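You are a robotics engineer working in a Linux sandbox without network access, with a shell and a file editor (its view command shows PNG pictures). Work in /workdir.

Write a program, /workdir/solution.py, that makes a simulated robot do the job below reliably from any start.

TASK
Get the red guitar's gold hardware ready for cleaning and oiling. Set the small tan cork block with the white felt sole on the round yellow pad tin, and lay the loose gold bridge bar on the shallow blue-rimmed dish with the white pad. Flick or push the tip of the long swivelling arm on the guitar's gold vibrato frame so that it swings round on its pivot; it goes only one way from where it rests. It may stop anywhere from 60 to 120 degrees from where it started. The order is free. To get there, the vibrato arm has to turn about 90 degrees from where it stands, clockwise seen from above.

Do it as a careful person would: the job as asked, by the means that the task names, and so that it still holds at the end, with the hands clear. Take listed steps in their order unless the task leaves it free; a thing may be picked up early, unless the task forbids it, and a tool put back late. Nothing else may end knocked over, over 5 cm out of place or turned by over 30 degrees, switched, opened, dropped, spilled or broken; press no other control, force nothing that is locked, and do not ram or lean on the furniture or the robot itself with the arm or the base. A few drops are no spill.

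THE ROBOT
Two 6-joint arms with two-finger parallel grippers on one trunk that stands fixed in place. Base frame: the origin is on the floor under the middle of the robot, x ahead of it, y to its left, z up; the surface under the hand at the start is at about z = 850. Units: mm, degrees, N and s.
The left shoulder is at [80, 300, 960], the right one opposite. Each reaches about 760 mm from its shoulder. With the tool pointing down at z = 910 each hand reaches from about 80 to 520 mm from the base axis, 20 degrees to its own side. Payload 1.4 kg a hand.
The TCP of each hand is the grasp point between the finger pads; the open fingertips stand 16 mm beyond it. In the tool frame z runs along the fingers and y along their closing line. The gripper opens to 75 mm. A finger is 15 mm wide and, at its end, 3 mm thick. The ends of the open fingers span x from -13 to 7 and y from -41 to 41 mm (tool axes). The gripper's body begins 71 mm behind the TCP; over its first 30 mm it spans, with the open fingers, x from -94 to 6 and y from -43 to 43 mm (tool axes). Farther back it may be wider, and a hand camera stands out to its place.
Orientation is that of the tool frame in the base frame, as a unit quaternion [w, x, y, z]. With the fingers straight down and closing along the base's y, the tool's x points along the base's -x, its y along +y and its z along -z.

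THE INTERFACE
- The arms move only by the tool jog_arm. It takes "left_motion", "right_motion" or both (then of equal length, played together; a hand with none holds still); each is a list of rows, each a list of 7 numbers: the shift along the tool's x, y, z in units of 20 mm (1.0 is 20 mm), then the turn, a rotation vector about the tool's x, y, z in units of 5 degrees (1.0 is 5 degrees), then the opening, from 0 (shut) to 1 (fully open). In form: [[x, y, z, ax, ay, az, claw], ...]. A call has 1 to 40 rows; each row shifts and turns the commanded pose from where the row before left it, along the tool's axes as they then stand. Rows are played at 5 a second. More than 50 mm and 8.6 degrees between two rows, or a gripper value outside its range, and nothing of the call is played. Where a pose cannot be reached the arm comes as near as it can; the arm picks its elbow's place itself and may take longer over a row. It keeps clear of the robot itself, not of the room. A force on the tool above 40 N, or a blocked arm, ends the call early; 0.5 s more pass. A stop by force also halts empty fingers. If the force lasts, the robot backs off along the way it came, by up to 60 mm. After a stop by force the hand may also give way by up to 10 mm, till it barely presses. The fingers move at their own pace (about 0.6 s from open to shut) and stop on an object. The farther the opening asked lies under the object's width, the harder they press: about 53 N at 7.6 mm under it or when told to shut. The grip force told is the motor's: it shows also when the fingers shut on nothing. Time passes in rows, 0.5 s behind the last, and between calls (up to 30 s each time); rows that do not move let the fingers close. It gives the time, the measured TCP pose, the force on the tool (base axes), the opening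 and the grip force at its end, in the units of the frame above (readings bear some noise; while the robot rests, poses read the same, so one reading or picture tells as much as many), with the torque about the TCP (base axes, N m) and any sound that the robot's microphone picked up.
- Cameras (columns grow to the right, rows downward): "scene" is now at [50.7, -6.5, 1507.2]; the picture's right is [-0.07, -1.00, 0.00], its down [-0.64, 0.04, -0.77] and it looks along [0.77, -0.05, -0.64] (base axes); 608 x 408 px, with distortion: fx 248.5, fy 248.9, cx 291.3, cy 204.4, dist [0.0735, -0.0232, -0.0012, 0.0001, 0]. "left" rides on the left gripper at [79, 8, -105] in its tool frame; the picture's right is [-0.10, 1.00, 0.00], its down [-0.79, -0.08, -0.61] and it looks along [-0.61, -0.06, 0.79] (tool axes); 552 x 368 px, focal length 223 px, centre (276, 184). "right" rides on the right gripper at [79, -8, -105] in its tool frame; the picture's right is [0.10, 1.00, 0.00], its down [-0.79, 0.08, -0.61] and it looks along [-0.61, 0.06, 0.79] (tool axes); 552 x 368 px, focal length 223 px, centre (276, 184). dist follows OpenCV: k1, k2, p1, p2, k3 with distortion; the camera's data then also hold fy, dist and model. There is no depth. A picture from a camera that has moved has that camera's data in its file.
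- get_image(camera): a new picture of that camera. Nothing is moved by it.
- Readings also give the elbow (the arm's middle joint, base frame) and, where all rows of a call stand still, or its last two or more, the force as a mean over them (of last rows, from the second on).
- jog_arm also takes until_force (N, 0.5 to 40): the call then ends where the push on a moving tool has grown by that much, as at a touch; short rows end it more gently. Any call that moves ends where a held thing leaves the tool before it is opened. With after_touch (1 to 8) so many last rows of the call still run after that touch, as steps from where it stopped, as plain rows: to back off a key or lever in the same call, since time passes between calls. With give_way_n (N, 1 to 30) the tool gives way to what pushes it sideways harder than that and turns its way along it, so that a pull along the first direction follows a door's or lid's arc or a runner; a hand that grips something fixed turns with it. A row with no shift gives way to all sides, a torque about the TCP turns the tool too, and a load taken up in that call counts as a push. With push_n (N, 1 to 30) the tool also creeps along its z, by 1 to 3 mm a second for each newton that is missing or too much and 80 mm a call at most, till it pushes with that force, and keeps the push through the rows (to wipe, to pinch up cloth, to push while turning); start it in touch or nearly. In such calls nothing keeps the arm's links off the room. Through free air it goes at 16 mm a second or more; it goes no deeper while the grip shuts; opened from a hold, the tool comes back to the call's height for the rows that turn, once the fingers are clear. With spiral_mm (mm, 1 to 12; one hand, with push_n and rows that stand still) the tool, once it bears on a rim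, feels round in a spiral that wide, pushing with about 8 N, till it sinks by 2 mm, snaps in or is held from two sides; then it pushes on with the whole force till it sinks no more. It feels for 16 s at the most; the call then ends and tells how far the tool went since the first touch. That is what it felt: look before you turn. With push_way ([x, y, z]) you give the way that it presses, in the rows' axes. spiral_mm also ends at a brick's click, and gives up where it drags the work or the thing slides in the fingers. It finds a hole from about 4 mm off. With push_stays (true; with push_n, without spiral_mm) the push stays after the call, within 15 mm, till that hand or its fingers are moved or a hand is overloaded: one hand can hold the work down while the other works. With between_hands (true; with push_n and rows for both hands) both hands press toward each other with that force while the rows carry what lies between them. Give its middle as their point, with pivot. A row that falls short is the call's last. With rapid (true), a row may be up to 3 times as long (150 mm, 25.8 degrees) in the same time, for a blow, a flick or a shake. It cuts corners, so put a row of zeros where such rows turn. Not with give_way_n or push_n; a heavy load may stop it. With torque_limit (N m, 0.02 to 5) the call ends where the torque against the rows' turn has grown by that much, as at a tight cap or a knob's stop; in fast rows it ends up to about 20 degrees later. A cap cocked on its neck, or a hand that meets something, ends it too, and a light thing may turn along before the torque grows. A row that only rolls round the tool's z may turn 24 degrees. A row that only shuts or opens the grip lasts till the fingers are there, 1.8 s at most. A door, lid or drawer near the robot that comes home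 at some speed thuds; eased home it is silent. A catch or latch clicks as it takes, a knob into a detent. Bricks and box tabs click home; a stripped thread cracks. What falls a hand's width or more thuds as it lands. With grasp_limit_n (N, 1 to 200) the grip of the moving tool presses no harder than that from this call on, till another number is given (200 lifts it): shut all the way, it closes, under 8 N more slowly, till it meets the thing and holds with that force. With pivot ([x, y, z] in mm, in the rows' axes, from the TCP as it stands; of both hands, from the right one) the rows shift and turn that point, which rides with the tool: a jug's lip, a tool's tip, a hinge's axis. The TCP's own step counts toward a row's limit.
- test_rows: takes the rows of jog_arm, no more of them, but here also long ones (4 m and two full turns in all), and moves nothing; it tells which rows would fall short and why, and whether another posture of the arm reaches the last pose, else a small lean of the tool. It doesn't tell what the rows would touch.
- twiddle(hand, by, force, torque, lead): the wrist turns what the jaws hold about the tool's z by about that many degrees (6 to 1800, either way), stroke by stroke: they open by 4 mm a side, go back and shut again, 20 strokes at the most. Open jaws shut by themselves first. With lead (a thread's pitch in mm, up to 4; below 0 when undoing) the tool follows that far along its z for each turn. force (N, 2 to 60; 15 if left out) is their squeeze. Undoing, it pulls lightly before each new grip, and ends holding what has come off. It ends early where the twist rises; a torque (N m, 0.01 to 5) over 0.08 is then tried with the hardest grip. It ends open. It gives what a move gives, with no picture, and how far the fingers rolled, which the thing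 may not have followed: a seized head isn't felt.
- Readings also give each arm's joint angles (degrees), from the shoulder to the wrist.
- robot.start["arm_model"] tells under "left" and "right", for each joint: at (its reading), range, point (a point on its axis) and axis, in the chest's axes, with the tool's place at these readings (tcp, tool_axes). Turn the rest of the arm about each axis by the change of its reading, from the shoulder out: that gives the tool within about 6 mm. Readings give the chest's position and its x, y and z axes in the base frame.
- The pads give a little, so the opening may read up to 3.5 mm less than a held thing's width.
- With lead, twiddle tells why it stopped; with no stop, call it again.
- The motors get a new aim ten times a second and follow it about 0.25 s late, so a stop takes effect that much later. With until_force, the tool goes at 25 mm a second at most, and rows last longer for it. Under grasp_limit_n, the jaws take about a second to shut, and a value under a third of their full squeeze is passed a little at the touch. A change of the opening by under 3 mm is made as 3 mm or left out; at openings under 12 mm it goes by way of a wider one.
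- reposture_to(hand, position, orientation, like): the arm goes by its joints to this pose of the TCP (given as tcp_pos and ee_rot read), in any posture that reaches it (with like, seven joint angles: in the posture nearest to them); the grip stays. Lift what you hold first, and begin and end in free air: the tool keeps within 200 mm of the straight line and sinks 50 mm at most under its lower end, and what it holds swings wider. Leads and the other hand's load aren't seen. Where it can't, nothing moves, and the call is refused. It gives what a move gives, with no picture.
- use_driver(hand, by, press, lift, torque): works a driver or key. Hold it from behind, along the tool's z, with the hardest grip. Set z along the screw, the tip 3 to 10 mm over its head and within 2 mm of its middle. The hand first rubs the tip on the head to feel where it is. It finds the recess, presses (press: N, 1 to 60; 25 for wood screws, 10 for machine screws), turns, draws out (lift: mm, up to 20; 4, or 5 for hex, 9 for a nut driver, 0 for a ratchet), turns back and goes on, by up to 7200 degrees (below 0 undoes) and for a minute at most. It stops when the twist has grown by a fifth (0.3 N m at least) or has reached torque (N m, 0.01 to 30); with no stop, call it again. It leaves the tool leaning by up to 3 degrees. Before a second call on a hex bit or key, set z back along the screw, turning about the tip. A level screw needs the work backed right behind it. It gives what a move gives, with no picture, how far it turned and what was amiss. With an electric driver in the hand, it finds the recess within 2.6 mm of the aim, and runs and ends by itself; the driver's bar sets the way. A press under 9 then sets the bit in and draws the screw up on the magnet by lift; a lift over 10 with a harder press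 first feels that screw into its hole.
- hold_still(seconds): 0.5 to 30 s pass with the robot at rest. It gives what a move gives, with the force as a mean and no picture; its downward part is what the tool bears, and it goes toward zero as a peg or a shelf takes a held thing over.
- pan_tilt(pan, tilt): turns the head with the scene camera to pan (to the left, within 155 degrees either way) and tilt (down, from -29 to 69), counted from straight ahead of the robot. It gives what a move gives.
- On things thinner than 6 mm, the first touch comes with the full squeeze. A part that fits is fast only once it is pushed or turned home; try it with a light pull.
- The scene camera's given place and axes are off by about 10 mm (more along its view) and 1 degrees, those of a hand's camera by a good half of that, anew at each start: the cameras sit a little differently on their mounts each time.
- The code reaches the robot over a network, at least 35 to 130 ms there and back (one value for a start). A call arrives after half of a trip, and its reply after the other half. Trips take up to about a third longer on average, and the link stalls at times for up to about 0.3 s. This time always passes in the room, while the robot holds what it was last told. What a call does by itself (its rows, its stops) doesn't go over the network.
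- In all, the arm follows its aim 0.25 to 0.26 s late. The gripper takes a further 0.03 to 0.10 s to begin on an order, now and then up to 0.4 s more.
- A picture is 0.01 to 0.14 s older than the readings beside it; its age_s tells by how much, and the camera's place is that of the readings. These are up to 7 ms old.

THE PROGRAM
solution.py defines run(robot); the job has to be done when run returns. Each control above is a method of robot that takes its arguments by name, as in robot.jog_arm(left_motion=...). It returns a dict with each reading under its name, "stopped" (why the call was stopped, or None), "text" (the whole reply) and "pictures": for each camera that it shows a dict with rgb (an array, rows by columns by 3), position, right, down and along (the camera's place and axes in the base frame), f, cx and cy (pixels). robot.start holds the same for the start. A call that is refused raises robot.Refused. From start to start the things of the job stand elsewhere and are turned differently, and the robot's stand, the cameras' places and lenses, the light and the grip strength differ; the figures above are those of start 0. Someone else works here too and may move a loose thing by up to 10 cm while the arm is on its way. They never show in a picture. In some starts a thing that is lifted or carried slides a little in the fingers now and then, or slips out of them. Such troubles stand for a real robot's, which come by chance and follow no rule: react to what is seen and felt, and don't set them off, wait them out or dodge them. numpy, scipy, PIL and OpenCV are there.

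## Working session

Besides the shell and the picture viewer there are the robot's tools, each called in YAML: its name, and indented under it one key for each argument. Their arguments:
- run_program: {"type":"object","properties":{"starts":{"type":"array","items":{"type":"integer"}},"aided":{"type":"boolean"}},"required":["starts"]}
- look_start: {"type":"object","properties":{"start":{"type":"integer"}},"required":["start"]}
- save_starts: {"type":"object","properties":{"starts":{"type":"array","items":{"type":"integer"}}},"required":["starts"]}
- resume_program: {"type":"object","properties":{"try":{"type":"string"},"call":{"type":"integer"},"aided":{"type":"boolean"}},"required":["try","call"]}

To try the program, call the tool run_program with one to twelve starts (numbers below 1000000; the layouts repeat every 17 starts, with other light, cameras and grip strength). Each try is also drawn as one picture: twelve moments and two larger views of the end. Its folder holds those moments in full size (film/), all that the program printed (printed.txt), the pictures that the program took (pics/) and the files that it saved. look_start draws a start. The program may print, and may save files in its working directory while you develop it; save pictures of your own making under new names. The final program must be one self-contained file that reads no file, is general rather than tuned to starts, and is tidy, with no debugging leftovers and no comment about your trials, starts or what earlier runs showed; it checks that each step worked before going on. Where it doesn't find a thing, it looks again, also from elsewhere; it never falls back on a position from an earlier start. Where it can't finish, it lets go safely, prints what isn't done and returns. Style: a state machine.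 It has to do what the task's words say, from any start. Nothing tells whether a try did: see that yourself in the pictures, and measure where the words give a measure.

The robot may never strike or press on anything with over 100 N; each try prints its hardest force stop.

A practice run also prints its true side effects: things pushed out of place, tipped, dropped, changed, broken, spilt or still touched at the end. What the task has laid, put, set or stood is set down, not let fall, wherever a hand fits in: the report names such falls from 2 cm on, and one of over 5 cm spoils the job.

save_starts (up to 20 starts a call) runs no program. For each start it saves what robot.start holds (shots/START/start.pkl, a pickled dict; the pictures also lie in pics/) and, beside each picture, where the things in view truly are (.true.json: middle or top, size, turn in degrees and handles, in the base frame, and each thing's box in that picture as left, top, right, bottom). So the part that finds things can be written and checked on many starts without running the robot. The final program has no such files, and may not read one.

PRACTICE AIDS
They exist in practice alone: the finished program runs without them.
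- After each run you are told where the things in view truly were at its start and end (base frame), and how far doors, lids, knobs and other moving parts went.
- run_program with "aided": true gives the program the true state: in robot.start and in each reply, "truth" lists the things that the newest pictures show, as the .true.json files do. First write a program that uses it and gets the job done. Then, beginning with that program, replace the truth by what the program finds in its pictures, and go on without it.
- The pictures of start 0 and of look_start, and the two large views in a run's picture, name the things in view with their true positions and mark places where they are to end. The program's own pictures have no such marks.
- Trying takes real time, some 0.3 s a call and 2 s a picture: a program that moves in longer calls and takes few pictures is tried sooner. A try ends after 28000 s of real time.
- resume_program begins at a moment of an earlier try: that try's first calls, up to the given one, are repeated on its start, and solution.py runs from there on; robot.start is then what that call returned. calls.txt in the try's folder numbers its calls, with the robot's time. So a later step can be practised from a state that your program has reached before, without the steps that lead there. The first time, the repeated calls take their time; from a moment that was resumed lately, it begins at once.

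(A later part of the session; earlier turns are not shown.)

run_program:
  starts: [199988,200006,200024,200042,200060,200078,200096,200114,200132]
  aided: true

```text
start 199988: the program ran to its end; ended at 240 s after 167 calls; force stops 0; side effects: none; picture: runs/032_start199988/film.png
truly, at the start (base frame, mm): felt polishing block middle [494.0, -92.0, 864.0], turned 25.0 degrees; oil pad tin middle [479.0, -271.0, 856.0], turned -111.0 degrees; gold guitar bridge middle [462.0, -25.0, 857.0], turned 20.0 degrees; alcohol pad dish middle [476.0, 188.0, 856.0], turned -147.0 degrees; vibrato arm middle [813.0, -21.0, 942.0], turned to 0.0 degrees (shut 0.0, open 130.0); guitar pick middle [448.0, -450.0, 851.0], turned -90.0 degrees; guitar pick middle [596.0, -321.0, 851.0], turned 40.0 degrees; gold control knob middle [400.0, -70.0, 857.0], turned -90.0 degrees; gold control knob middle [635.0, 280.0, 857.0], turned -90.0 degrees; gold control knob middle [598.0, 172.0, 857.0], turned -90.0 degrees; gold control knob middle [620.0, 210.0, 857.0], turned -90.0 degrees; soldering block middle [620.0, -485.0, 859.0], turned -90.0 degrees; guitar pick middle [692.0, -379.0, 853.0], turned 110.0 degrees; guitar pick middle [750.0, -397.0, 853.0], turned -15.0 degrees; tone link middle [747.0, 148.0, 905.0]; neck tone pot middle [762.0, 177.0, 914.0], turned -118.0 degrees
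truly, at the end (base frame, mm): felt polishing block middle [481.0, -272.0, 875.0], turned 0.0 degrees; oil pad tin middle [479.0, -271.0, 856.0], turned -111.0 degrees; gold guitar bridge middle [470.0, 191.0, 867.0], turned -14.0 degrees; alcohol pad dish middle [476.0, 188.0, 856.0], turned -147.0 degrees; vibrato arm middle [822.0, 43.0, 942.0], turned to 80.7 degrees (shut 0.0, open 130.0); guitar pick middle [448.0, -450.0, 851.0], turned -90.0 degrees; felt oil dauber middle [610.0, 430.0, 877.0], turned -55.0 degrees; guitar pick middle [596.0, -321.0, 851.0], turned 40.0 degrees; soldering block middle [620.0, -485.0, 859.0], turned -90.0 degrees; gold control knob middle [635.0, 280.0, 857.0], turned -90.0 degrees; gold control knob middle [400.0, -70.0, 857.0], turned -90.0 degrees; gold control knob middle [620.0, 210.0, 857.0], turned -90.0 degrees; guitar pick middle [692.0, -379.0, 853.0], turned 110.0 degrees; gold control knob middle [598.0, 172.0, 857.0], turned -90.0 degrees; brass wool tip cleaner middle [650.0, -670.0, 863.0], turned -90.0 degrees; guitar pick middle [750.0, -397.0, 853.0], turned -15.0 degrees
truly, parts that move: vibrato arm turns from 0 (shut) to 130 (open) degrees: 0 at the start, 0 to 80.7 on the way, 80.7 at the end; meter key slides from 0 (shut) to 2 (open) mm: -0 at the start, -0 to -0 on the way, -0 at the end; neck tone pot shaft turns from 0 (shut) to 300 (open) degrees: 95 at the start, 95 to 95 on the way, 95 at the end; bridge tone pot shaft turns from 0 (shut) to 300 (open) degrees: 205 at the start, 205 to 205 on the way, 205 at the end; vibrato rocker turns from -2 (shut) to 12 (open) degrees: -0 at the start, -0 to 0.2 on the way, 0.2 at the end; bridge volume pot shaft turns from 0 (shut) to 300 (open) degrees: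 260 at the start, 260 to 260 on the way, 260 at the end
CaSuChAiPuGaSuChAiPuGaSuChReGrReReGrCaSuChReGrCaPlSuChReGrCaPlSuChFi t 240.2 swing 84

start 200006: the program ran to its end; ended at 180 s after 125 calls; force stops 0; side effects: none; picture: runs/032_start200006/film.png
truly, at the start (base frame, mm): felt polishing block middle [421.0, -51.0, 864.0], turned -72.0 degrees; oil pad tin middle [501.0, -198.0, 856.0], turned 3.0 degrees; gold guitar bridge middle [508.0, 7.0, 857.0], turned -17.0 degrees; alcohol pad dish middle [447.0, 292.0, 856.0], turned 114.0 degrees; vibrato arm middle [813.0, 79.0, 942.0], turned to 0.0 degrees (shut 0.0, open 130.0); guitar pick middle [448.0, -350.0, 851.0], turned -90.0 degrees; gold control knob middle [598.0, 272.0, 857.0], turned -90.0 degrees; guitar pick middle [596.0, -221.0, 851.0], turned 40.0 degrees; gold control knob middle [620.0, 310.0, 857.0], turned -90.0 degrees; soldering block middle [620.0, -385.0, 859.0], turned -90.0 degrees; gold control knob middle [635.0, 380.0, 857.0], turned -90.0 degrees; gold control knob middle [400.0, 30.0, 857.0], turned -90.0 degrees; guitar pick middle [692.0, -279.0, 853.0], turned 110.0 degrees; felt oil dauber middle [610.0, 530.0, 877.0], turned -55.0 degrees; tone link middle [747.0, 248.0, 905.0]; guitar pick middle [750.0, -297.0, 853.0], turned -15.0 degrees
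truly, at the end (base frame, mm): felt polishing block middle [503.0, -195.0, 875.0], turned -91.0 degrees; oil pad tin middle [501.0, -198.0, 856.0], turned 3.0 degrees; gold guitar bridge middle [446.0, 291.0, 868.0], turned 15.0 degrees; alcohol pad dish middle [447.0, 292.0, 856.0], turned 114.0 degrees; vibrato arm middle [822.0, 143.0, 942.0], turned to 81.1 degrees (shut 0.0, open 130.0); guitar pick middle [448.0, -350.0, 851.0], turned -90.0 degrees; soldering block middle [620.0, -385.0, 859.0], turned -90.0 degrees; felt oil dauber middle [610.0, 530.0, 877.0], turned -55.0 degrees; gold control knob middle [598.0, 272.0, 857.0], turned -90.0 degrees; gold control knob middle [635.0, 380.0, 857.0], turned -90.0 degrees; gold control knob middle [620.0, 310.0, 857.0], turned -90.0 degrees; guitar pick middle [596.0, -221.0, 851.0], turned 40.0 degrees; brass wool tip cleaner middle [650.0, -570.0, 863.0], turned -90.0 degrees; guitar pick middle [692.0, -279.0, 853.0], turned 110.0 degrees; gold control knob middle [400.0, 30.0, 857.0], turned -90.0 degrees; soldering iron middle [719.0, -470.0, 898.0], turned 180.0 degrees
truly, parts that move: vibrato arm turns from 0 (shut) to 130 (open) degrees: 0 at the start, 0 to 81.1 on the way, 81.1 at the end; bridge tone pot shaft turns from 0 (shut) to 300 (open) degrees: 205 at the start, 205 to 205 on the way, 205 at the end; bridge volume pot shaft turns from 0 (shut) to 300 (open) degrees: 260 at the start, 260 to 260 on the way, 260 at the end; neck tone pot shaft turns from 0 (shut) to 300 (open) degrees: 95 at the start, 95 to 95 on the way, 95 at the end; vibrato rocker turns from -2 (shut) to 12 (open) degrees: -0 at the start, -0 to 0.6 on the way, 0.2 at the end
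CaSuChAiPuGaSuChReGrCaPlSuChReGrCaPlSuChFi t 179.6 swing 84

start 200024: the program ran to its end; ended at 206 s after 138 calls; force stops 0; side effects: none; picture: runs/032_start200024/film.png
truly, at the start (base frame, mm): felt polishing block middle [454.0, -133.0, 864.0], turned 45.0 degrees; oil pad tin middle [531.0, -282.0, 856.0], turned 25.0 degrees; gold guitar bridge middle [463.0, -35.0, 857.0], turned -37.0 degrees; alcohol pad dish middle [453.0, 232.0, 856.0], turned -94.0 degrees; vibrato arm middle [813.0, -21.0, 942.0], turned to 0.0 degrees (shut 0.0, open 130.0); guitar pick middle [448.0, -450.0, 851.0], turned -90.0 degrees; guitar pick middle [596.0, -321.0, 851.0], turned 40.0 degrees; gold control knob middle [400.0, -70.0, 857.0], turned -90.0 degrees; gold control knob middle [598.0, 172.0, 857.0], turned -90.0 degrees; gold control knob middle [635.0, 280.0, 857.0], turned -90.0 degrees; gold control knob middle [620.0, 210.0, 857.0], turned -90.0 degrees; soldering block middle [620.0, -485.0, 859.0], turned -90.0 degrees; guitar pick middle [692.0, -379.0, 853.0], turned 110.0 degrees; guitar pick middle [750.0, -397.0, 853.0], turned -15.0 degrees; tone link middle [747.0, 148.0, 905.0]; neck tone pot middle [762.0, 177.0, 914.0], turned -118.0 degrees
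truly, at the end (base frame, mm): felt polishing block middle [528.0, -280.0, 875.0], turned 16.0 degrees; oil pad tin middle [531.0, -282.0, 856.0], turned 25.0 degrees; gold guitar bridge middle [451.0, 233.0, 868.0], turned -16.0 degrees; alcohol pad dish middle [453.0, 232.0, 856.0], turned -94.0 degrees; vibrato arm middle [821.0, 43.0, 942.0], turned to 79.6 degrees (shut 0.0, open 130.0); guitar pick middle [448.0, -450.0, 851.0], turned -90.0 degrees; felt oil dauber middle [610.0, 430.0, 877.0], turned -55.0 degrees; guitar pick middle [596.0, -321.0, 851.0], turned 40.0 degrees; soldering block middle [620.0, -485.0, 859.0], turned -90.0 degrees; gold control knob middle [635.0, 280.0, 857.0], turned -90.0 degrees; gold control knob middle [400.0, -70.0, 857.0], turned -90.0 degrees; guitar pick middle [692.0, -379.0, 853.0], turned 110.0 degrees; gold control knob middle [620.0, 210.0, 857.0], turned -90.0 degrees; gold control knob middle [598.0, 172.0, 857.0], turned -90.0 degrees; brass wool tip cleaner middle [650.0, -670.0, 863.0], turned -90.0 degrees; guitar pick middle [750.0, -397.0, 853.0], turned -15.0 degrees
truly, parts that move: vibrato arm turns from 0 (shut) to 130 (open) degrees: 0 at the start, 0 to 79.6 on the way, 79.6 at the end; meter key slides from 0 (shut) to 2 (open) mm: -0 at the start, -0 to -0 on the way, -0 at the end; neck tone pot shaft turns from 0 (shut) to 300 (open) degrees: 95 at the start, 95 to 95 on the way, 95 at the end; bridge tone pot shaft turns from 0 (shut) to 300 (open) degrees: 205 at the start, 205 to 205 on the way, 205 at the end; vibrato rocker turns from -2 (shut) to 12 (open) degrees: -0 at the start, -0.4 to 0.4 on the way, 0.2 at the end; bridge volume pot shaft turns from 0 (shut) to 300 (open) degrees: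 260 at the start, 260 to 260 on the way, 260 at the end
CaSuChAiPuGaSuChAiPuGaSuChReGrCaPlSuChReGrCaPlSuChFi t 205.5 swing 83

start 200042: the program ran to its end; ended at 193 s after 130 calls; force stops 0; side effects: none; picture: runs/032_start200042/film.png
truly, at the start (base frame, mm): felt polishing block middle [467.0, 17.0, 864.0], turned 53.0 degrees; oil pad tin middle [507.0, -78.0, 856.0], turned 150.0 degrees; gold guitar bridge middle [528.0, 151.0, 857.0], turned -5.0 degrees; alcohol pad dish middle [411.0, 177.0, 856.0], turned 159.0 degrees; vibrato arm middle [813.0, 79.0, 942.0], turned to 0.0 degrees (shut 0.0, open 130.0); guitar pick middle [448.0, -350.0, 851.0], turned -90.0 degrees; gold control knob middle [598.0, 272.0, 857.0], turned -90.0 degrees; guitar pick middle [596.0, -221.0, 851.0], turned 40.0 degrees; gold control knob middle [620.0, 310.0, 857.0], turned -90.0 degrees; soldering block middle [620.0, -385.0, 859.0], turned -90.0 degrees; gold control knob middle [635.0, 380.0, 857.0], turned -90.0 degrees; gold control knob middle [400.0, 30.0, 857.0], turned -90.0 degrees; guitar pick middle [692.0, -279.0, 853.0], turned 110.0 degrees; felt oil dauber middle [610.0, 530.0, 877.0], turned -55.0 degrees; tone link middle [747.0, 248.0, 905.0]; guitar pick middle [750.0, -297.0, 853.0], turned -15.0 degrees
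truly, at the end (base frame, mm): felt polishing block middle [507.0, -79.0, 875.0], turned 45.0 degrees; oil pad tin middle [507.0, -78.0, 856.0], turned 150.0 degrees; gold guitar bridge middle [408.0, 175.0, 868.0], turned -1.0 degrees; alcohol pad dish middle [411.0, 177.0, 856.0], turned 159.0 degrees; vibrato arm middle [822.0, 143.0, 942.0], turned to 80.9 degrees (shut 0.0, open 130.0); guitar pick middle [448.0, -350.0, 851.0], turned -90.0 degrees; soldering block middle [620.0, -385.0, 859.0], turned -90.0 degrees; felt oil dauber middle [610.0, 530.0, 877.0], turned -55.0 degrees; gold control knob middle [598.0, 272.0, 857.0], turned -90.0 degrees; gold control knob middle [635.0, 380.0, 857.0], turned -90.0 degrees; gold control knob middle [620.0, 310.0, 857.0], turned -90.0 degrees; guitar pick middle [596.0, -221.0, 851.0], turned 40.0 degrees; brass wool tip cleaner middle [650.0, -570.0, 863.0], turned -90.0 degrees; guitar pick middle [692.0, -279.0, 853.0], turned 110.0 degrees; gold control knob middle [400.0, 30.0, 857.0], turned -90.0 degrees; soldering iron middle [719.0, -470.0, 898.0], turned 180.0 degrees
truly, parts that move: vibrato arm turns from 0 (shut) to 130 (open) degrees: 0 at the start, 0 to 80.9 on the way, 80.9 at the end; bridge tone pot shaft turns from 0 (shut) to 300 (open) degrees: 205 at the start, 205 to 205 on the way, 205 at the end; neck tone pot shaft turns from 0 (shut) to 300 (open) degrees: 95 at the start, 95 to 95 on the way, 95 at the end; bridge volume pot shaft turns from 0 (shut) to 300 (open) degrees: 260 at the start, 260 to 260 on the way, 260 at the end; vibrato rocker turns from -2 (shut) to 12 (open) degrees: -0 at the start, -0 to 1 on the way, 0.2 at the end
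CaSuChAiPuGaSuChReGrCaPlSuChReGrCaPlSuChFi t 193.0 swing 84

start 200060: the program ran to its end; ended at 183 s after 130 calls; force stops 0; side effects: none; picture: runs/032_start200060/film.png
truly, at the start (base frame, mm): felt polishing block middle [446.0, -44.0, 864.0], turned 104.0 degrees; oil pad tin middle [521.0, -170.0, 856.0], turned 31.0 degrees; gold guitar bridge middle [469.0, 180.0, 857.0], turned -77.0 degrees; alcohol pad dish middle [522.0, 290.0, 856.0], turned 98.0 degrees; vibrato arm middle [813.0, 179.0, 942.0], turned to 0.0 degrees (shut 0.0, open 130.0); guitar pick middle [448.0, -250.0, 851.0], turned -90.0 degrees; gold control knob middle [400.0, 130.0, 857.0], turned -90.0 degrees; gold control knob middle [598.0, 372.0, 857.0], turned -90.0 degrees; soldering block middle [620.0, -285.0, 859.0], turned -90.0 degrees; gold control knob middle [620.0, 410.0, 857.0], turned -90.0 degrees; guitar pick middle [596.0, -121.0, 851.0], turned 40.0 degrees; brass wool tip cleaner middle [650.0, -470.0, 863.0], turned -90.0 degrees; guitar pick middle [692.0, -179.0, 853.0], turned 110.0 degrees; soldering iron middle [719.0, -370.0, 898.0], turned 180.0 degrees; tone link middle [747.0, 348.0, 905.0]; iron stand middle [745.0, -370.0, 878.0], turned -90.0 degrees
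truly, at the end (base frame, mm): felt polishing block middle [523.0, -168.0, 875.0], turned 91.0 degrees; oil pad tin middle [521.0, -170.0, 856.0], turned 31.0 degrees; gold guitar bridge middle [524.0, 291.0, 868.0], turned -30.0 degrees; alcohol pad dish middle [522.0, 290.0, 856.0], turned 98.0 degrees; vibrato arm middle [823.0, 245.0, 942.0], turned to 83.5 degrees (shut 0.0, open 130.0); guitar pick middle [448.0, -250.0, 851.0], turned -90.0 degrees; gold control knob middle [598.0, 372.0, 857.0], turned -90.0 degrees; gold control knob middle [620.0, 410.0, 857.0], turned -90.0 degrees; gold control knob middle [400.0, 130.0, 857.0], turned -90.0 degrees; gold control knob middle [635.0, 480.0, 857.0], turned -90.0 degrees; soldering block middle [620.0, -285.0, 859.0], turned -90.0 degrees; brass wool tip cleaner middle [650.0, -470.0, 863.0], turned -90.0 degrees; copper earth claw middle [595.0, -605.0, 854.0], turned -65.0 degrees; felt oil dauber middle [610.0, 630.0, 877.0], turned -55.0 degrees; copper earth claw middle [655.0, -600.0, 854.0], turned 70.0 degrees; copper earth claw middle [625.0, -660.0, 854.0], turned -140.0 degrees
truly, parts that move: vibrato arm turns from 0 (shut) to 130 (open) degrees: 0 at the start, 0 to 83.5 on the way, 83.5 at the end; vibrato rocker turns from -2 (shut) to 12 (open) degrees: -0 at the start, -0.2 to 0.6 on the way, 0.2 at the end; bridge tone pot shaft turns from 0 (shut) to 300 (open) degrees: 205 at the start, 205 to 205 on the way, 205 at the end; bridge volume pot shaft turns from 0 (shut) to 300 (open) degrees: 260 at the start, 260 to 260 on the way, 260 at the end; neck tone pot shaft turns from 0 (shut) to 300 (open) degrees: 95 at the start, 95 to 95 on the way, 95 at the end
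CaSuChAiPuGaSuChReGrCaPlSuChReGrCaPlSuChFi t 182.5 swing 86

start 200078: the program ran to its end; ended at 1027 s after 649 calls; force stops 0; side effects: felt block tipped; picture: runs/032_start200078/film.png
truly, at the start (base frame, mm): felt polishing block middle [531.0, -282.0, 864.0], turned 121.0 degrees; oil pad tin middle [381.0, -215.0, 856.0], turned 147.0 degrees; gold guitar bridge middle [498.0, 28.0, 857.0], turned -170.0 degrees; alcohol pad dish middle [377.0, 145.0, 856.0], turned 8.0 degrees; vibrato arm middle [813.0, -21.0, 942.0], turned to 0.0 degrees (shut 0.0, open 130.0); guitar pick middle [448.0, -450.0, 851.0], turned -90.0 degrees; gold control knob middle [598.0, 172.0, 857.0], turned -90.0 degrees; gold control knob middle [635.0, 280.0, 857.0], turned -90.0 degrees; gold control knob middle [620.0, 210.0, 857.0], turned -90.0 degrees; soldering block middle [620.0, -485.0, 859.0], turned -90.0 degrees; brass wool tip cleaner middle [650.0, -670.0, 863.0], turned -90.0 degrees; guitar pick middle [596.0, -321.0, 851.0], turned 40.0 degrees; gold control knob middle [400.0, -70.0, 857.0], turned -90.0 degrees; copper earth claw middle [595.0, -805.0, 854.0], turned -65.0 degrees; tone link middle [747.0, 148.0, 905.0]; neck tone pot middle [762.0, 177.0, 914.0], turned -118.0 degrees
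truly, at the end (base frame, mm): felt polishing block middle [522.0, -293.0, 868.0], turned 121.0 degrees; oil pad tin middle [381.0, -215.0, 856.0], turned 147.0 degrees; gold guitar bridge middle [375.0, 143.0, 868.0], turned -104.0 degrees; alcohol pad dish middle [377.0, 145.0, 856.0], turned 8.0 degrees; vibrato arm middle [813.0, -21.0, 942.0], turned to 0.0 degrees (shut 0.0, open 130.0); guitar pick middle [448.0, -450.0, 851.0], turned -90.0 degrees; felt oil dauber middle [610.0, 430.0, 877.0], turned -55.0 degrees; guitar pick middle [596.0, -321.0, 851.0], turned 40.0 degrees; soldering block middle [620.0, -485.0, 859.0], turned -90.0 degrees; gold control knob middle [635.0, 280.0, 857.0], turned -90.0 degrees; gold control knob middle [620.0, 210.0, 857.0], turned -90.0 degrees; gold control knob middle [400.0, -70.0, 857.0], turned -90.0 degrees; gold control knob middle [598.0, 172.0, 857.0], turned -90.0 degrees; guitar pick middle [692.0, -379.0, 853.0], turned 110.0 degrees; brass wool tip cleaner middle [650.0, -670.0, 863.0], turned -90.0 degrees; gauss meter middle [774.0, 515.0, 863.0], turned -78.0 degrees
truly, parts that move: vibrato arm turns from 0 (shut) to 130 (open) degrees: 0 at the start, 0 to 0 on the way, 0 at the end; meter key slides from 0 (shut) to 2 (open) mm: -0 at the start, -0 to -0 on the way, -0 at the end; neck tone pot shaft turns from 0 (shut) to 300 (open) degrees: 95 at the start, 95 to 95 on the way, 95 at the end; bridge tone pot shaft turns from 0 (shut) to 300 (open) degrees: 205 at the start, 205 to 205 on the way, 205 at the end; vibrato rocker turns from -2 (shut) to 12 (open) degrees: -0 at the start, -0 to -0 on the way, -0 at the end; bridge volume pot shaft turns from 0 (shut) to 300 (open) degrees: 260 at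 the start, 260 to 260 on the way, 260 at the end
Not done: the cork block is not on the pad tin.
Not done: the vibrato arm is not seen to stand about 90 degrees round.
CaSuChAiPuGaSuChAiPuGaSuChAiPuGaSuChAiPuGaSuChAiPuGaSuChAiPuGaSuChAiPuGaSuChAiPuGaSuChAiPuGaSuChAiPuGaSuChAiPuGaSuChAiPuGaSuChReReGrCaPlSuChReReReGrReReGrReReReReGrReGrSuSeChReSuSeChReReSuSeChFi t 1027.0 swing 0

start 200096: the program ran to its end; ended at 194 s after 137 calls; force stops 0; side effects: none; picture: runs/032_start200096/film.png
truly, at the start (base frame, mm): felt polishing block middle [524.0, -245.0, 864.0], turned -139.0 degrees; oil pad tin middle [463.0, -385.0, 856.0], turned -152.0 degrees; gold guitar bridge middle [435.0, 26.0, 857.0], turned -121.0 degrees; alcohol pad dish middle [473.0, 212.0, 856.0], turned 31.0 degrees; vibrato arm middle [813.0, -21.0, 942.0], turned to 0.0 degrees (shut 0.0, open 130.0); guitar pick middle [448.0, -450.0, 851.0], turned -90.0 degrees; guitar pick middle [596.0, -321.0, 851.0], turned 40.0 degrees; gold control knob middle [400.0, -70.0, 857.0], turned -90.0 degrees; gold control knob middle [598.0, 172.0, 857.0], turned -90.0 degrees; gold control knob middle [635.0, 280.0, 857.0], turned -90.0 degrees; gold control knob middle [620.0, 210.0, 857.0], turned -90.0 degrees; felt oil dauber middle [610.0, 430.0, 877.0], turned -55.0 degrees; soldering block middle [620.0, -485.0, 859.0], turned -90.0 degrees; guitar pick middle [692.0, -379.0, 853.0], turned 110.0 degrees; tone link middle [747.0, 148.0, 905.0]; neck tone pot middle [762.0, 177.0, 914.0], turned -118.0 degrees
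truly, at the end (base frame, mm): felt polishing block middle [459.0, -387.0, 875.0], turned -165.0 degrees; oil pad tin middle [463.0, -385.0, 856.0], turned -152.0 degrees; gold guitar bridge middle [470.0, 211.0, 868.0], turned -90.0 degrees; alcohol pad dish middle [473.0, 212.0, 856.0], turned 31.0 degrees; vibrato arm middle [822.0, 44.0, 942.0], turned to 81.7 degrees (shut 0.0, open 130.0); guitar pick middle [448.0, -450.0, 851.0], turned -90.0 degrees; felt oil dauber middle [610.0, 430.0, 877.0], turned -55.0 degrees; guitar pick middle [596.0, -321.0, 851.0], turned 40.0 degrees; soldering block middle [620.0, -485.0, 859.0], turned -90.0 degrees; gold control knob middle [635.0, 280.0, 857.0], turned -90.0 degrees; gold control knob middle [400.0, -70.0, 857.0], turned -90.0 degrees; gold control knob middle [620.0, 210.0, 857.0], turned -90.0 degrees; guitar pick middle [692.0, -379.0, 853.0], turned 110.0 degrees; gold control knob middle [598.0, 172.0, 857.0], turned -90.0 degrees; brass wool tip cleaner middle [650.0, -670.0, 863.0], turned -90.0 degrees; meter key middle [742.0, 508.0, 875.0], slid to -0.0 (shut 0.0, open 2.0)
truly, parts that move: vibrato arm turns from 0 (shut) to 130 (open) degrees: 0 at the start, 0 to 81.7 on the way, 81.7 at the end; meter key slides from 0 (shut) to 2 (open) mm: -0 at the start, -0 to -0 on the way, -0 at the end; neck tone pot shaft turns from 0 (shut) to 300 (open) degrees: 95 at the start, 95 to 95 on the way, 95 at the end; bridge tone pot shaft turns from 0 (shut) to 300 (open) degrees: 205 at the start, 205 to 205 on the way, 205 at the end; vibrato rocker turns from -2 (shut) to 12 (open) degrees: -0 at the start, -0.3 to 0.6 on the way, 0.2 at the end; bridge volume pot shaft turns from 0 (shut) to 300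 (open) degrees: 260 at the start, 260 to 260 on the way, 260 at the end
CaSuChAiPuGaSuChAiPuGaSuChReGrCaPlSuChReGrCaPlSuChFi t 194.2 swing 80

start 200114: the program ran to its end; ended at 265 s after 167 calls; force stops 0; side effects: none; picture: runs/032_start200114/film.png
truly, at the start (base frame, mm): felt polishing block middle [410.0, -169.0, 864.0], turned -109.0 degrees; oil pad tin middle [526.0, -173.0, 856.0], turned 56.0 degrees; gold guitar bridge middle [541.0, -16.0, 857.0], turned -121.0 degrees; alcohol pad dish middle [443.0, 230.0, 856.0], turned -61.0 degrees; vibrato arm middle [813.0, -21.0, 942.0], turned to 0.0 degrees (shut 0.0, open 130.0); guitar pick middle [448.0, -450.0, 851.0], turned -90.0 degrees; guitar pick middle [596.0, -321.0, 851.0], turned 40.0 degrees; gold control knob middle [400.0, -70.0, 857.0], turned -90.0 degrees; gold control knob middle [598.0, 172.0, 857.0], turned -90.0 degrees; gold control knob middle [635.0, 280.0, 857.0], turned -90.0 degrees; gold control knob middle [620.0, 210.0, 857.0], turned -90.0 degrees; soldering block middle [620.0, -485.0, 859.0], turned -90.0 degrees; guitar pick middle [692.0, -379.0, 853.0], turned 110.0 degrees; tone link middle [747.0, 148.0, 905.0]; neck tone pot middle [762.0, 177.0, 914.0], turned -118.0 degrees; meter key middle [742.0, 508.0, 875.0], slid to -0.0 (shut 0.0, open 2.0)
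truly, at the end (base frame, mm): felt polishing block middle [524.0, -176.0, 875.0], turned -150.0 degrees; oil pad tin middle [526.0, -173.0, 856.0], turned 56.0 degrees; gold guitar bridge middle [444.0, 230.0, 868.0], turned -116.0 degrees; alcohol pad dish middle [443.0, 230.0, 856.0], turned -61.0 degrees; vibrato arm middle [822.0, 44.0, 942.0], turned to 81.5 degrees (shut 0.0, open 130.0); guitar pick middle [448.0, -450.0, 851.0], turned -90.0 degrees; felt oil dauber middle [610.0, 430.0, 877.0], turned -55.0 degrees; guitar pick middle [596.0, -321.0, 851.0], turned 40.0 degrees; soldering block middle [620.0, -485.0, 859.0], turned -90.0 degrees; gold control knob middle [635.0, 280.0, 857.0], turned -90.0 degrees; gold control knob middle [400.0, -70.0, 857.0], turned -90.0 degrees; gold control knob middle [620.0, 210.0, 857.0], turned -90.0 degrees; guitar pick middle [692.0, -379.0, 853.0], turned 110.0 degrees; gold control knob middle [598.0, 172.0, 857.0], turned -90.0 degrees; brass wool tip cleaner middle [650.0, -670.0, 863.0], turned -90.0 degrees; guitar pick middle [750.0, -397.0, 853.0], turned -15.0 degrees
truly, parts that move: vibrato arm turns from 0 (shut) to 130 (open) degrees: 0 at the start, 0 to 81.5 on the way, 81.5 at the end; meter key slides from 0 (shut) to 2 (open) mm: -0 at the start, -0 to -0 on the way, -0 at the end; neck tone pot shaft turns from 0 (shut) to 300 (open) degrees: 95 at the start, 95 to 95 on the way, 95 at the end; bridge tone pot shaft turns from 0 (shut) to 300 (open) degrees: 205 at the start, 205 to 205 on the way, 205 at the end; vibrato rocker turns from -2 (shut) to 12 (open) degrees: -0 at the start, -0 to 0.4 on the way, 0.2 at the end; bridge volume pot shaft turns from 0 (shut) to 300 (open) degrees: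 260 at the start, 260 to 260 on the way, 260 at the end
CaSuChAiPuGaSuChAiPuGaSuChReReReGrReGrReGrCaPlSuChReGrCaPlSuChFi t 264.5 swing 84

start 200132: the program ran to its end; ended at 171 s after 127 calls; force stops 0; side effects: none; picture: runs/032_start200132/film.png
truly, at the start (base frame, mm): felt polishing block middle [555.0, -63.0, 864.0], turned 56.0 degrees; oil pad tin middle [388.0, -67.0, 856.0], turned -96.0 degrees; gold guitar bridge middle [416.0, 175.0, 857.0], turned -178.0 degrees; alcohol pad dish middle [438.0, 312.0, 856.0], turned 82.0 degrees; vibrato arm middle [813.0, 179.0, 942.0], turned to 0.0 degrees (shut 0.0, open 130.0); guitar pick middle [448.0, -250.0, 851.0], turned -90.0 degrees; gold control knob middle [400.0, 130.0, 857.0], turned -90.0 degrees; soldering block middle [620.0, -285.0, 859.0], turned -90.0 degrees; guitar pick middle [596.0, -121.0, 851.0], turned 40.0 degrees; brass wool tip cleaner middle [650.0, -470.0, 863.0], turned -90.0 degrees; guitar pick middle [692.0, -179.0, 853.0], turned 110.0 degrees; soldering iron middle [719.0, -370.0, 898.0], turned 180.0 degrees; tone link middle [747.0, 348.0, 905.0]; iron stand middle [745.0, -370.0, 878.0], turned -90.0 degrees; copper earth claw middle [595.0, -605.0, 854.0], turned -65.0 degrees; guitar pick middle [750.0, -197.0, 853.0], turned -15.0 degrees
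truly, at the end (base frame, mm): felt polishing block middle [384.0, -66.0, 875.0], turned 59.0 degrees; oil pad tin middle [388.0, -67.0, 856.0], turned -95.0 degrees; gold guitar bridge middle [435.0, 312.0, 868.0], turned -150.0 degrees; alcohol pad dish middle [437.0, 314.0, 856.0], turned 82.0 degrees; vibrato arm middle [824.0, 246.0, 942.0], turned to 84.9 degrees (shut 0.0, open 130.0); guitar pick middle [448.0, -250.0, 851.0], turned -90.0 degrees; gold control knob middle [598.0, 372.0, 857.0], turned -90.0 degrees; gold control knob middle [620.0, 410.0, 857.0], turned -90.0 degrees; gold control knob middle [400.0, 130.0, 857.0], turned -90.0 degrees; gold control knob middle [635.0, 480.0, 857.0], turned -90.0 degrees; soldering block middle [620.0, -285.0, 859.0], turned -90.0 degrees; brass wool tip cleaner middle [650.0, -470.0, 863.0], turned -90.0 degrees; copper earth claw middle [595.0, -605.0, 854.0], turned -65.0 degrees; felt oil dauber middle [610.0, 630.0, 877.0], turned -55.0 degrees; copper earth claw middle [655.0, -600.0, 854.0], turned 70.0 degrees; copper earth claw middle [625.0, -660.0, 854.0], turned -140.0 degrees
truly, parts that move: vibrato arm turns from 0 (shut) to 130 (open) degrees: 0 at the start, 0 to 84.9 on the way, 84.9 at the end; vibrato rocker turns from -2 (shut) to 12 (open) degrees: -0 at the start, -0.4 to 0.2 on the way, 0.2 at the end; neck tone pot shaft turns from 0 (shut) to 300 (open) degrees: 95 at the start, 95 to 95 on the way, 95 at the end; bridge volume pot shaft turns from 0 (shut) to 300 (open) degrees: 260 at the start, 260 to 260 on the way, 260 at the end; bridge tone pot shaft turns from 0 (shut) to 300 (open) degrees: 205 at the start, 205 to 205 on the way, 205 at the end
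CaSuChAiPuGaSuChReGrCaPlSuChReGrCaPlSuChFi t 170.6 swing 87
```

```bash
cd /workdir
grep -v "^   mv\|settle\|view" runs/032_start200078/log.txt | cut -c1-150 | head -34; grep -A3 solve runs/032_start200078/log.txt | tail -4 | cut -c1-200;  grep -A3 solve $(ls runs/0[12]*_start5/log.txt | tail -1) | head -4; sed -n 110,230p src/20_calib.py
```

```text
CALIBRATE call 0 t 0 cpu 0
  fingers left True [ 0.9 -3.2 -6.2]
  fingers right False [21.9 12.   4.8]
  fingers right False [ 3.8 -4.6 -5.8]
  fingers right False [-1.8 -0.9  3.9]
  fingers right False [-1.2  7.8  1.5]
  fingers right False [ 14.4 -16.5  -6.1]
  fingers right False [-11.2 -10.8   3. ]
  fingers right False [ 1.2 -3.  -1.4]
  fingers right False [ 18.9  -9.4 -14.1]
  solve [ 90 114  70 151 167 159  88  46  27  64  54  52  32  80  54] 
      l [-1.2 -0.3 -0.4 -4.1 -0.1  1.8  0.1  0.3  1.   0.2 -2.   0.7  0.2  0.3 -2.2 -5.8  0.3 -0.7 -0.2] 
      r [ -0.2  -0.1   0.3   0.1  -1.8   2.3   0.1   0.4   1.    0.2   3.4  -2.    0.   16.6  -9.2 -13.3  -0.9  -0.6   0.1] 
      s [  0.    0.    0.    0.    0.    0.    0.2   0.4   1.1   0.2   0.    0.    0.  -10.2   8.5 -20.2   0.7   1.    0.8]
SURVEY call 36 t 48.4 cpu 11
  findvib [850.   -7.7 940. ] -116 c 0.39
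  find cork block [ 509.4 -288.   850. ] 120 c 0.82 v 1.00
  find pad tin [ 358.8 -216.3  850. ] 0 c 0.73 v 1.00
  find bridge bar [483.5  24.4 850. ] 9 c 0.89 v 1.00
  find dish [364.1 145.2 850. ] 0 c 0.46 v 1.00
CHOOSE call 38 t 52.9 cpu 13
AIM call 38 t 52.9 cpu 13
  solve [ 89 117  83 149 168 163  96  46  27  65  88  55  32  94  80  82  65] 
      l [-1.4 -0.1 -0.5 -3.8  0.   1.7  0.1  0.3  1.   0.2 -4.   0.1 -1.8  0.2 -2.3 -5.9  0.3 -0.8 -0.2] 
      r [ -1.3  -0.7   0.   -0.3  -1.4   1.3   0.1   0.3   0.9   0.2   4.5  -1.2   2.   17.1  -9.1 -13.   -1.2   0.4  -0. ] 
      s [ 0.   0.   0.   0.   0.   0.   0.2  0.4  1.1  0.2  0.   0.   0.  -9.   3.7 -6.5 -0.   0.7  0.9]
  refit [838.8  -3.7 934.4] -115 c 0.54 v 1.00
  vib [838.8  -3.7 934.4] -115 swing 0.0 [0.0]
PUSH call 42 t 61.0 cpu 19
GAUGE call 68 t 103.0 cpu 19
  measure 0 c 0.37
  vib [838.8  -3.7 934.4] -115 swing 0.0 [0.0]
SURVEY call 72 t 105.4 cpu 20
  find cork block [ 504.8 -279.   850. ] 120 c 0.80 v 1.00
  solve [ 83 110  80 147 154 157 105  48  24  64  95  52  35 127  84 474 211 667 390 648 347 704 359 692 370 669 459 709 418 642 396 635 405 627 386 611 423 661 381] 
      l [-0.8  0.  -0.5 -3.9  0.1  1.7  0.1  0.3  1.1  0.2 -4.5 -2.6 -1.6  0.2 -2.6 -5.9  0.3 -0.8 -0.2] 
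      r [ -2.4  -0.3  -1.    0.1  -0.9   1.8   0.1   0.2   0.9   0.2   3.8   2.5   1.1  17.5  -7.3 -12.4   0.1   1.7  -0.6] 
      s [-0.  -0.  -0.  -0.  -0.  -0.   0.1  0.4  1.1  0.2 -0.  -0.  -0.  -0.3 -6.3 -3.1 -0.4  0.1  0.3]
  solve [ 81 115  74 166 172 160 115  28  43  65 146 112  63  97  74] 
      l [ 0.2  0.1 -0.3 -4.3  0.1  1.4  0.2  0.3  1.1  0.2 -0.8  0.8  0.1  3.  -1.1 -3.5  0.   0.   0. ] 
      r [ 0.2 -0.1 -0.  -1.2 -0.8  1.8  0.2  0.4  1.   0.2 -0.7 -1.1 -0.5 -4.2  0.5 -0.8  0.3 -0.3  0. ] 
      s [ -0.   -0.   -0.   -0.   -0.   -0.    0.1   0.4   1.1   0.2  -0.   -0.   -0.   -3.1 -10.4  19.5  -1.3   0.6  -0.1]
        self.views.append(view)
        self.features.append((rays, marks))

    def _sightings(self):
        """Point number, view number and ray of each sighting of a matched feature."""
        parent = {}

        def root(node):
            while parent.setdefault(node, node) != node:
                node = parent[node]
            return node

        for a, b in self.links:
            parent[root(a)] = root(b)
        groups = {}
        for node in parent:
            groups.setdefault(root(node), []).append(node)
        tracks = [g for g in groups.values() if len({v for v, _ in g}) == len(g)]
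        table = np.array([(p, v, *self.features[v][0][k])
                          for p, track in enumerate(tracks) for v, k in track]).reshape(-1, 4)
        return table[:, 0].astype(int), table[:, 1].astype(int), table[:, 2:]

    def _triangulate(self, point, seen_in, ray):
        poses = np.array([view.pose for view in self.views])[seen_in]
        way = np.einsum("nij,nj->ni", poses[:, :3, :3], np.c_[ray, np.ones(len(ray))])
        way /= np.linalg.norm(way, axis=1, keepdims=True)
        across = np.eye(3) - way[:, :, None] * way[:, None, :]
        normal = np.tile(1e-9 * np.eye(3), (point.max() + 1, 1, 1))
        target = np.zeros((len(normal), 3, 1))
        np.add.at(normal, point, across)
        np.add.at(target, point, across @ poses[:, :3, 3:])
        return np.linalg.solve(normal, target)[..., 0]

    def _pose_slopes(self):
        """How each view's pose changes with the cameras' errors and with its play."""
        count, size = len(self.views), len(self.MEAN)
        by_errors = np.zeros((count, 6, len(self.CAMERAS), size))
        by_play = np.zeros((count, 6, count, 6))
        for i, view in enumerate(self.views):
            errors = self.errors[view.camera]
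            by_errors[i, :, self.CAMERAS.index(view.camera)] = np.array(
                [step_between(view.pose, self._camera_pose(view, errors + nudge))
                 for nudge in 1e-3 * np.eye(size)]).T / 1e-3
            if view.camera in HANDS:
                for j, frame in enumerate(joint_frames(view.camera, view.joints)[:6]):
                    axis = frame[:3, JOINT_AXES[j]]
                    swing = np.radians(np.cross(axis, (view.pose - frame)[:3, 3]))
                    by_play[i, :, i, j] = (np.array([swing, axis]) @ view.pose[:3, :3]).ravel()
        return np.c_[by_errors.reshape(6 * count, -1), by_play.reshape(6 * count, -1)]

    def _improve(self, sightings, points, slopes, tolerance):
        """One Gauss-Newton step; returns the moved points and each sighting's miss in pixels."""
        point, seen_in, ray = sightings
        count = len(self.views)
        poses = np.array([view.pose for view in self.views])[seen_in]
        focal = np.array([view.focal[0] for view in self.views])[seen_in, None]
        local = np.einsum("ni,nij->nj", points[point] - poses[:, :3, 3], poses[:, :3, :3])
        depth = np.maximum(local[:, 2:], 30.0)
        miss = (local[:, :2] / depth - ray) * focal
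        size = np.where(local[:, 2] > 30.0, np.linalg.norm(miss, axis=1), np.inf)
        weight = (1 / (1 + (size / tolerance) ** 2) / max(tolerance, 0.7) ** 2)[:, None, None]
        by_local = np.concatenate([np.tile(np.eye(2), (len(ray), 1, 1)),
                                   -(local[:, :2] / depth)[..., None]], 2) * (focal / depth)[..., None]
        by_point = by_local @ poses[:, :3, :3].transpose(0, 2, 1)
        by_pose = np.concatenate([-by_local, np.radians(np.cross(by_local, local[:, None]))], 2)
        pose_t, point_t = weight * by_pose.transpose(0, 2, 1), weight * by_point.transpose(0, 2, 1)

        pose_block, pose_pull = np.zeros((count, count, 6, 6)), np.zeros((count, 6, 1))
        point_block = np.tile(1e-5 * np.eye(3), (len(points), 1, 1))
        point_pull, coupling = np.zeros((len(points), 3, 1)), np.zeros((len(points), count, 6, 3))
        np.add.at(pose_block, (seen_in, seen_in), pose_t @ by_pose)
        np.add.at(pose_pull, seen_in, pose_t @ miss[..., None])
        np.add.at(point_block, point, point_t @ by_point)
        np.add.at(point_pull, point, point_t @ miss[..., None])
        coupling[point, seen_in] = pose_t @ by_point
        coupling = coupling.reshape(len(points), 6 * count, 3)
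        point_inverse = np.linalg.inv(point_block)
        relayed = coupling @ point_inverse
        normal = (pose_block.transpose(0, 2, 1, 3).reshape(6 * count, -1)
                  - np.tensordot(relayed, coupling, ((0, 2), (0, 2))))
        pull = pose_pull.ravel() - (relayed @ point_pull).sum(0).ravel()

        offset = np.concatenate([self.errors[name] - self.expected[name] for name in self.CAMERAS]
                                + [view.play for view in self.views])
        spread = np.concatenate(
            [self.HAND_SPREAD, self.HAND_SPREAD, self.HEAD_SPREAD]
            + [self.PLAY_SPREAD * max(1.0, np.linalg.norm(view.play / self.PLAY_SPREAD) / 3)
               for view in self.views])
        change = -np.linalg.solve(slopes.T @ normal @ slopes + np.diag(spread ** -2),
                                  slopes.T @ pull + offset / spread ** 2)
        for camera, errors in zip(self.CAMERAS, np.split(change[:-6 * count], 3)):
            self.errors[camera] += errors
        for view, play in zip(self.views, np.split(change[-6 * count:], count)):
            view.play = view.play + play
            view.pose = self._camera_pose(view, self.errors[view.camera])
        moved = point_inverse @ (point_pull + (slopes @ change @ coupling)[..., None])
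        return points - np.clip(moved[..., 0], -100.0, 100.0), size

    def solve(self):
        """Adjust to all views; returns how many features each of them agrees on."""
        sightings = self._sightings()
        if len(sightings[0]) < 50:
            return np.zeros(len(self.views))
        for tolerance in (12.0, 6.0, 3.0, 1.5, 0.8, 0.6):
            points, slopes = self._triangulate(*sightings), self._pose_slopes()
            for _ in range(10):
                points, miss = self._improve(sightings, points, slopes, tolerance)
        for view in self.views:
            self.correct(view)
        return np.bincount(sightings[1], miss < 1.0, len(self.views))


def read_pose(reply, hand):
    w, x, y, z = reply[hand + "_ee_rot"]
    pose = shift(*reply[hand + "_tcp_pos"])
    pose[:3, :3] = Rotation.from_quat([x, y, z, w]).as_matrix()
    return pose
```

```bash
cd /workdir; python3 - <<'EOF'
import glob
from PIL import Image,ImageDraw
fs=[f for f in sorted(glob.glob('runs/032_start200078/pics/*_right.png'))][:8]+['runs/032_start200078/pics/000_left.png']
S=Image.new('RGB',(552*3,368*3))
for i,f in enumerate(fs):
    im=Image.open(f).convert('RGB'); ImageDraw.Draw(im).text((4,4),f.split('/')[-1],fill=(255,255,0)); S.paste(im,(i%3*552,i//3*368))
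S.save('tmp/s1.png')
EOF
cat runs/032_start200078/pics/000_right.json; cat runs/032_start200078/pics/000_left.json
```

```text
{"position": [233.2, -556.2, 990.5], "right": [-0.0939, 0.9954, -0.0177], "down": [0.787, 0.0851, 0.6111], "along": [0.6098, 0.0435, -0.7914], "f": 223.3, "cx": 276.0, "cy": 184.0, "age_s": 0.109}{"position": [316.3, 308.8, 993.2], "right": [0.1063, 0.9943, 0.0055], "down": [0.7944, -0.0883, 0.601], "along": [0.5981, -0.0596, -0.7992], "f": 223.3, "cx": 276.0, "cy": 184.0, "age_s": 0.116}
```

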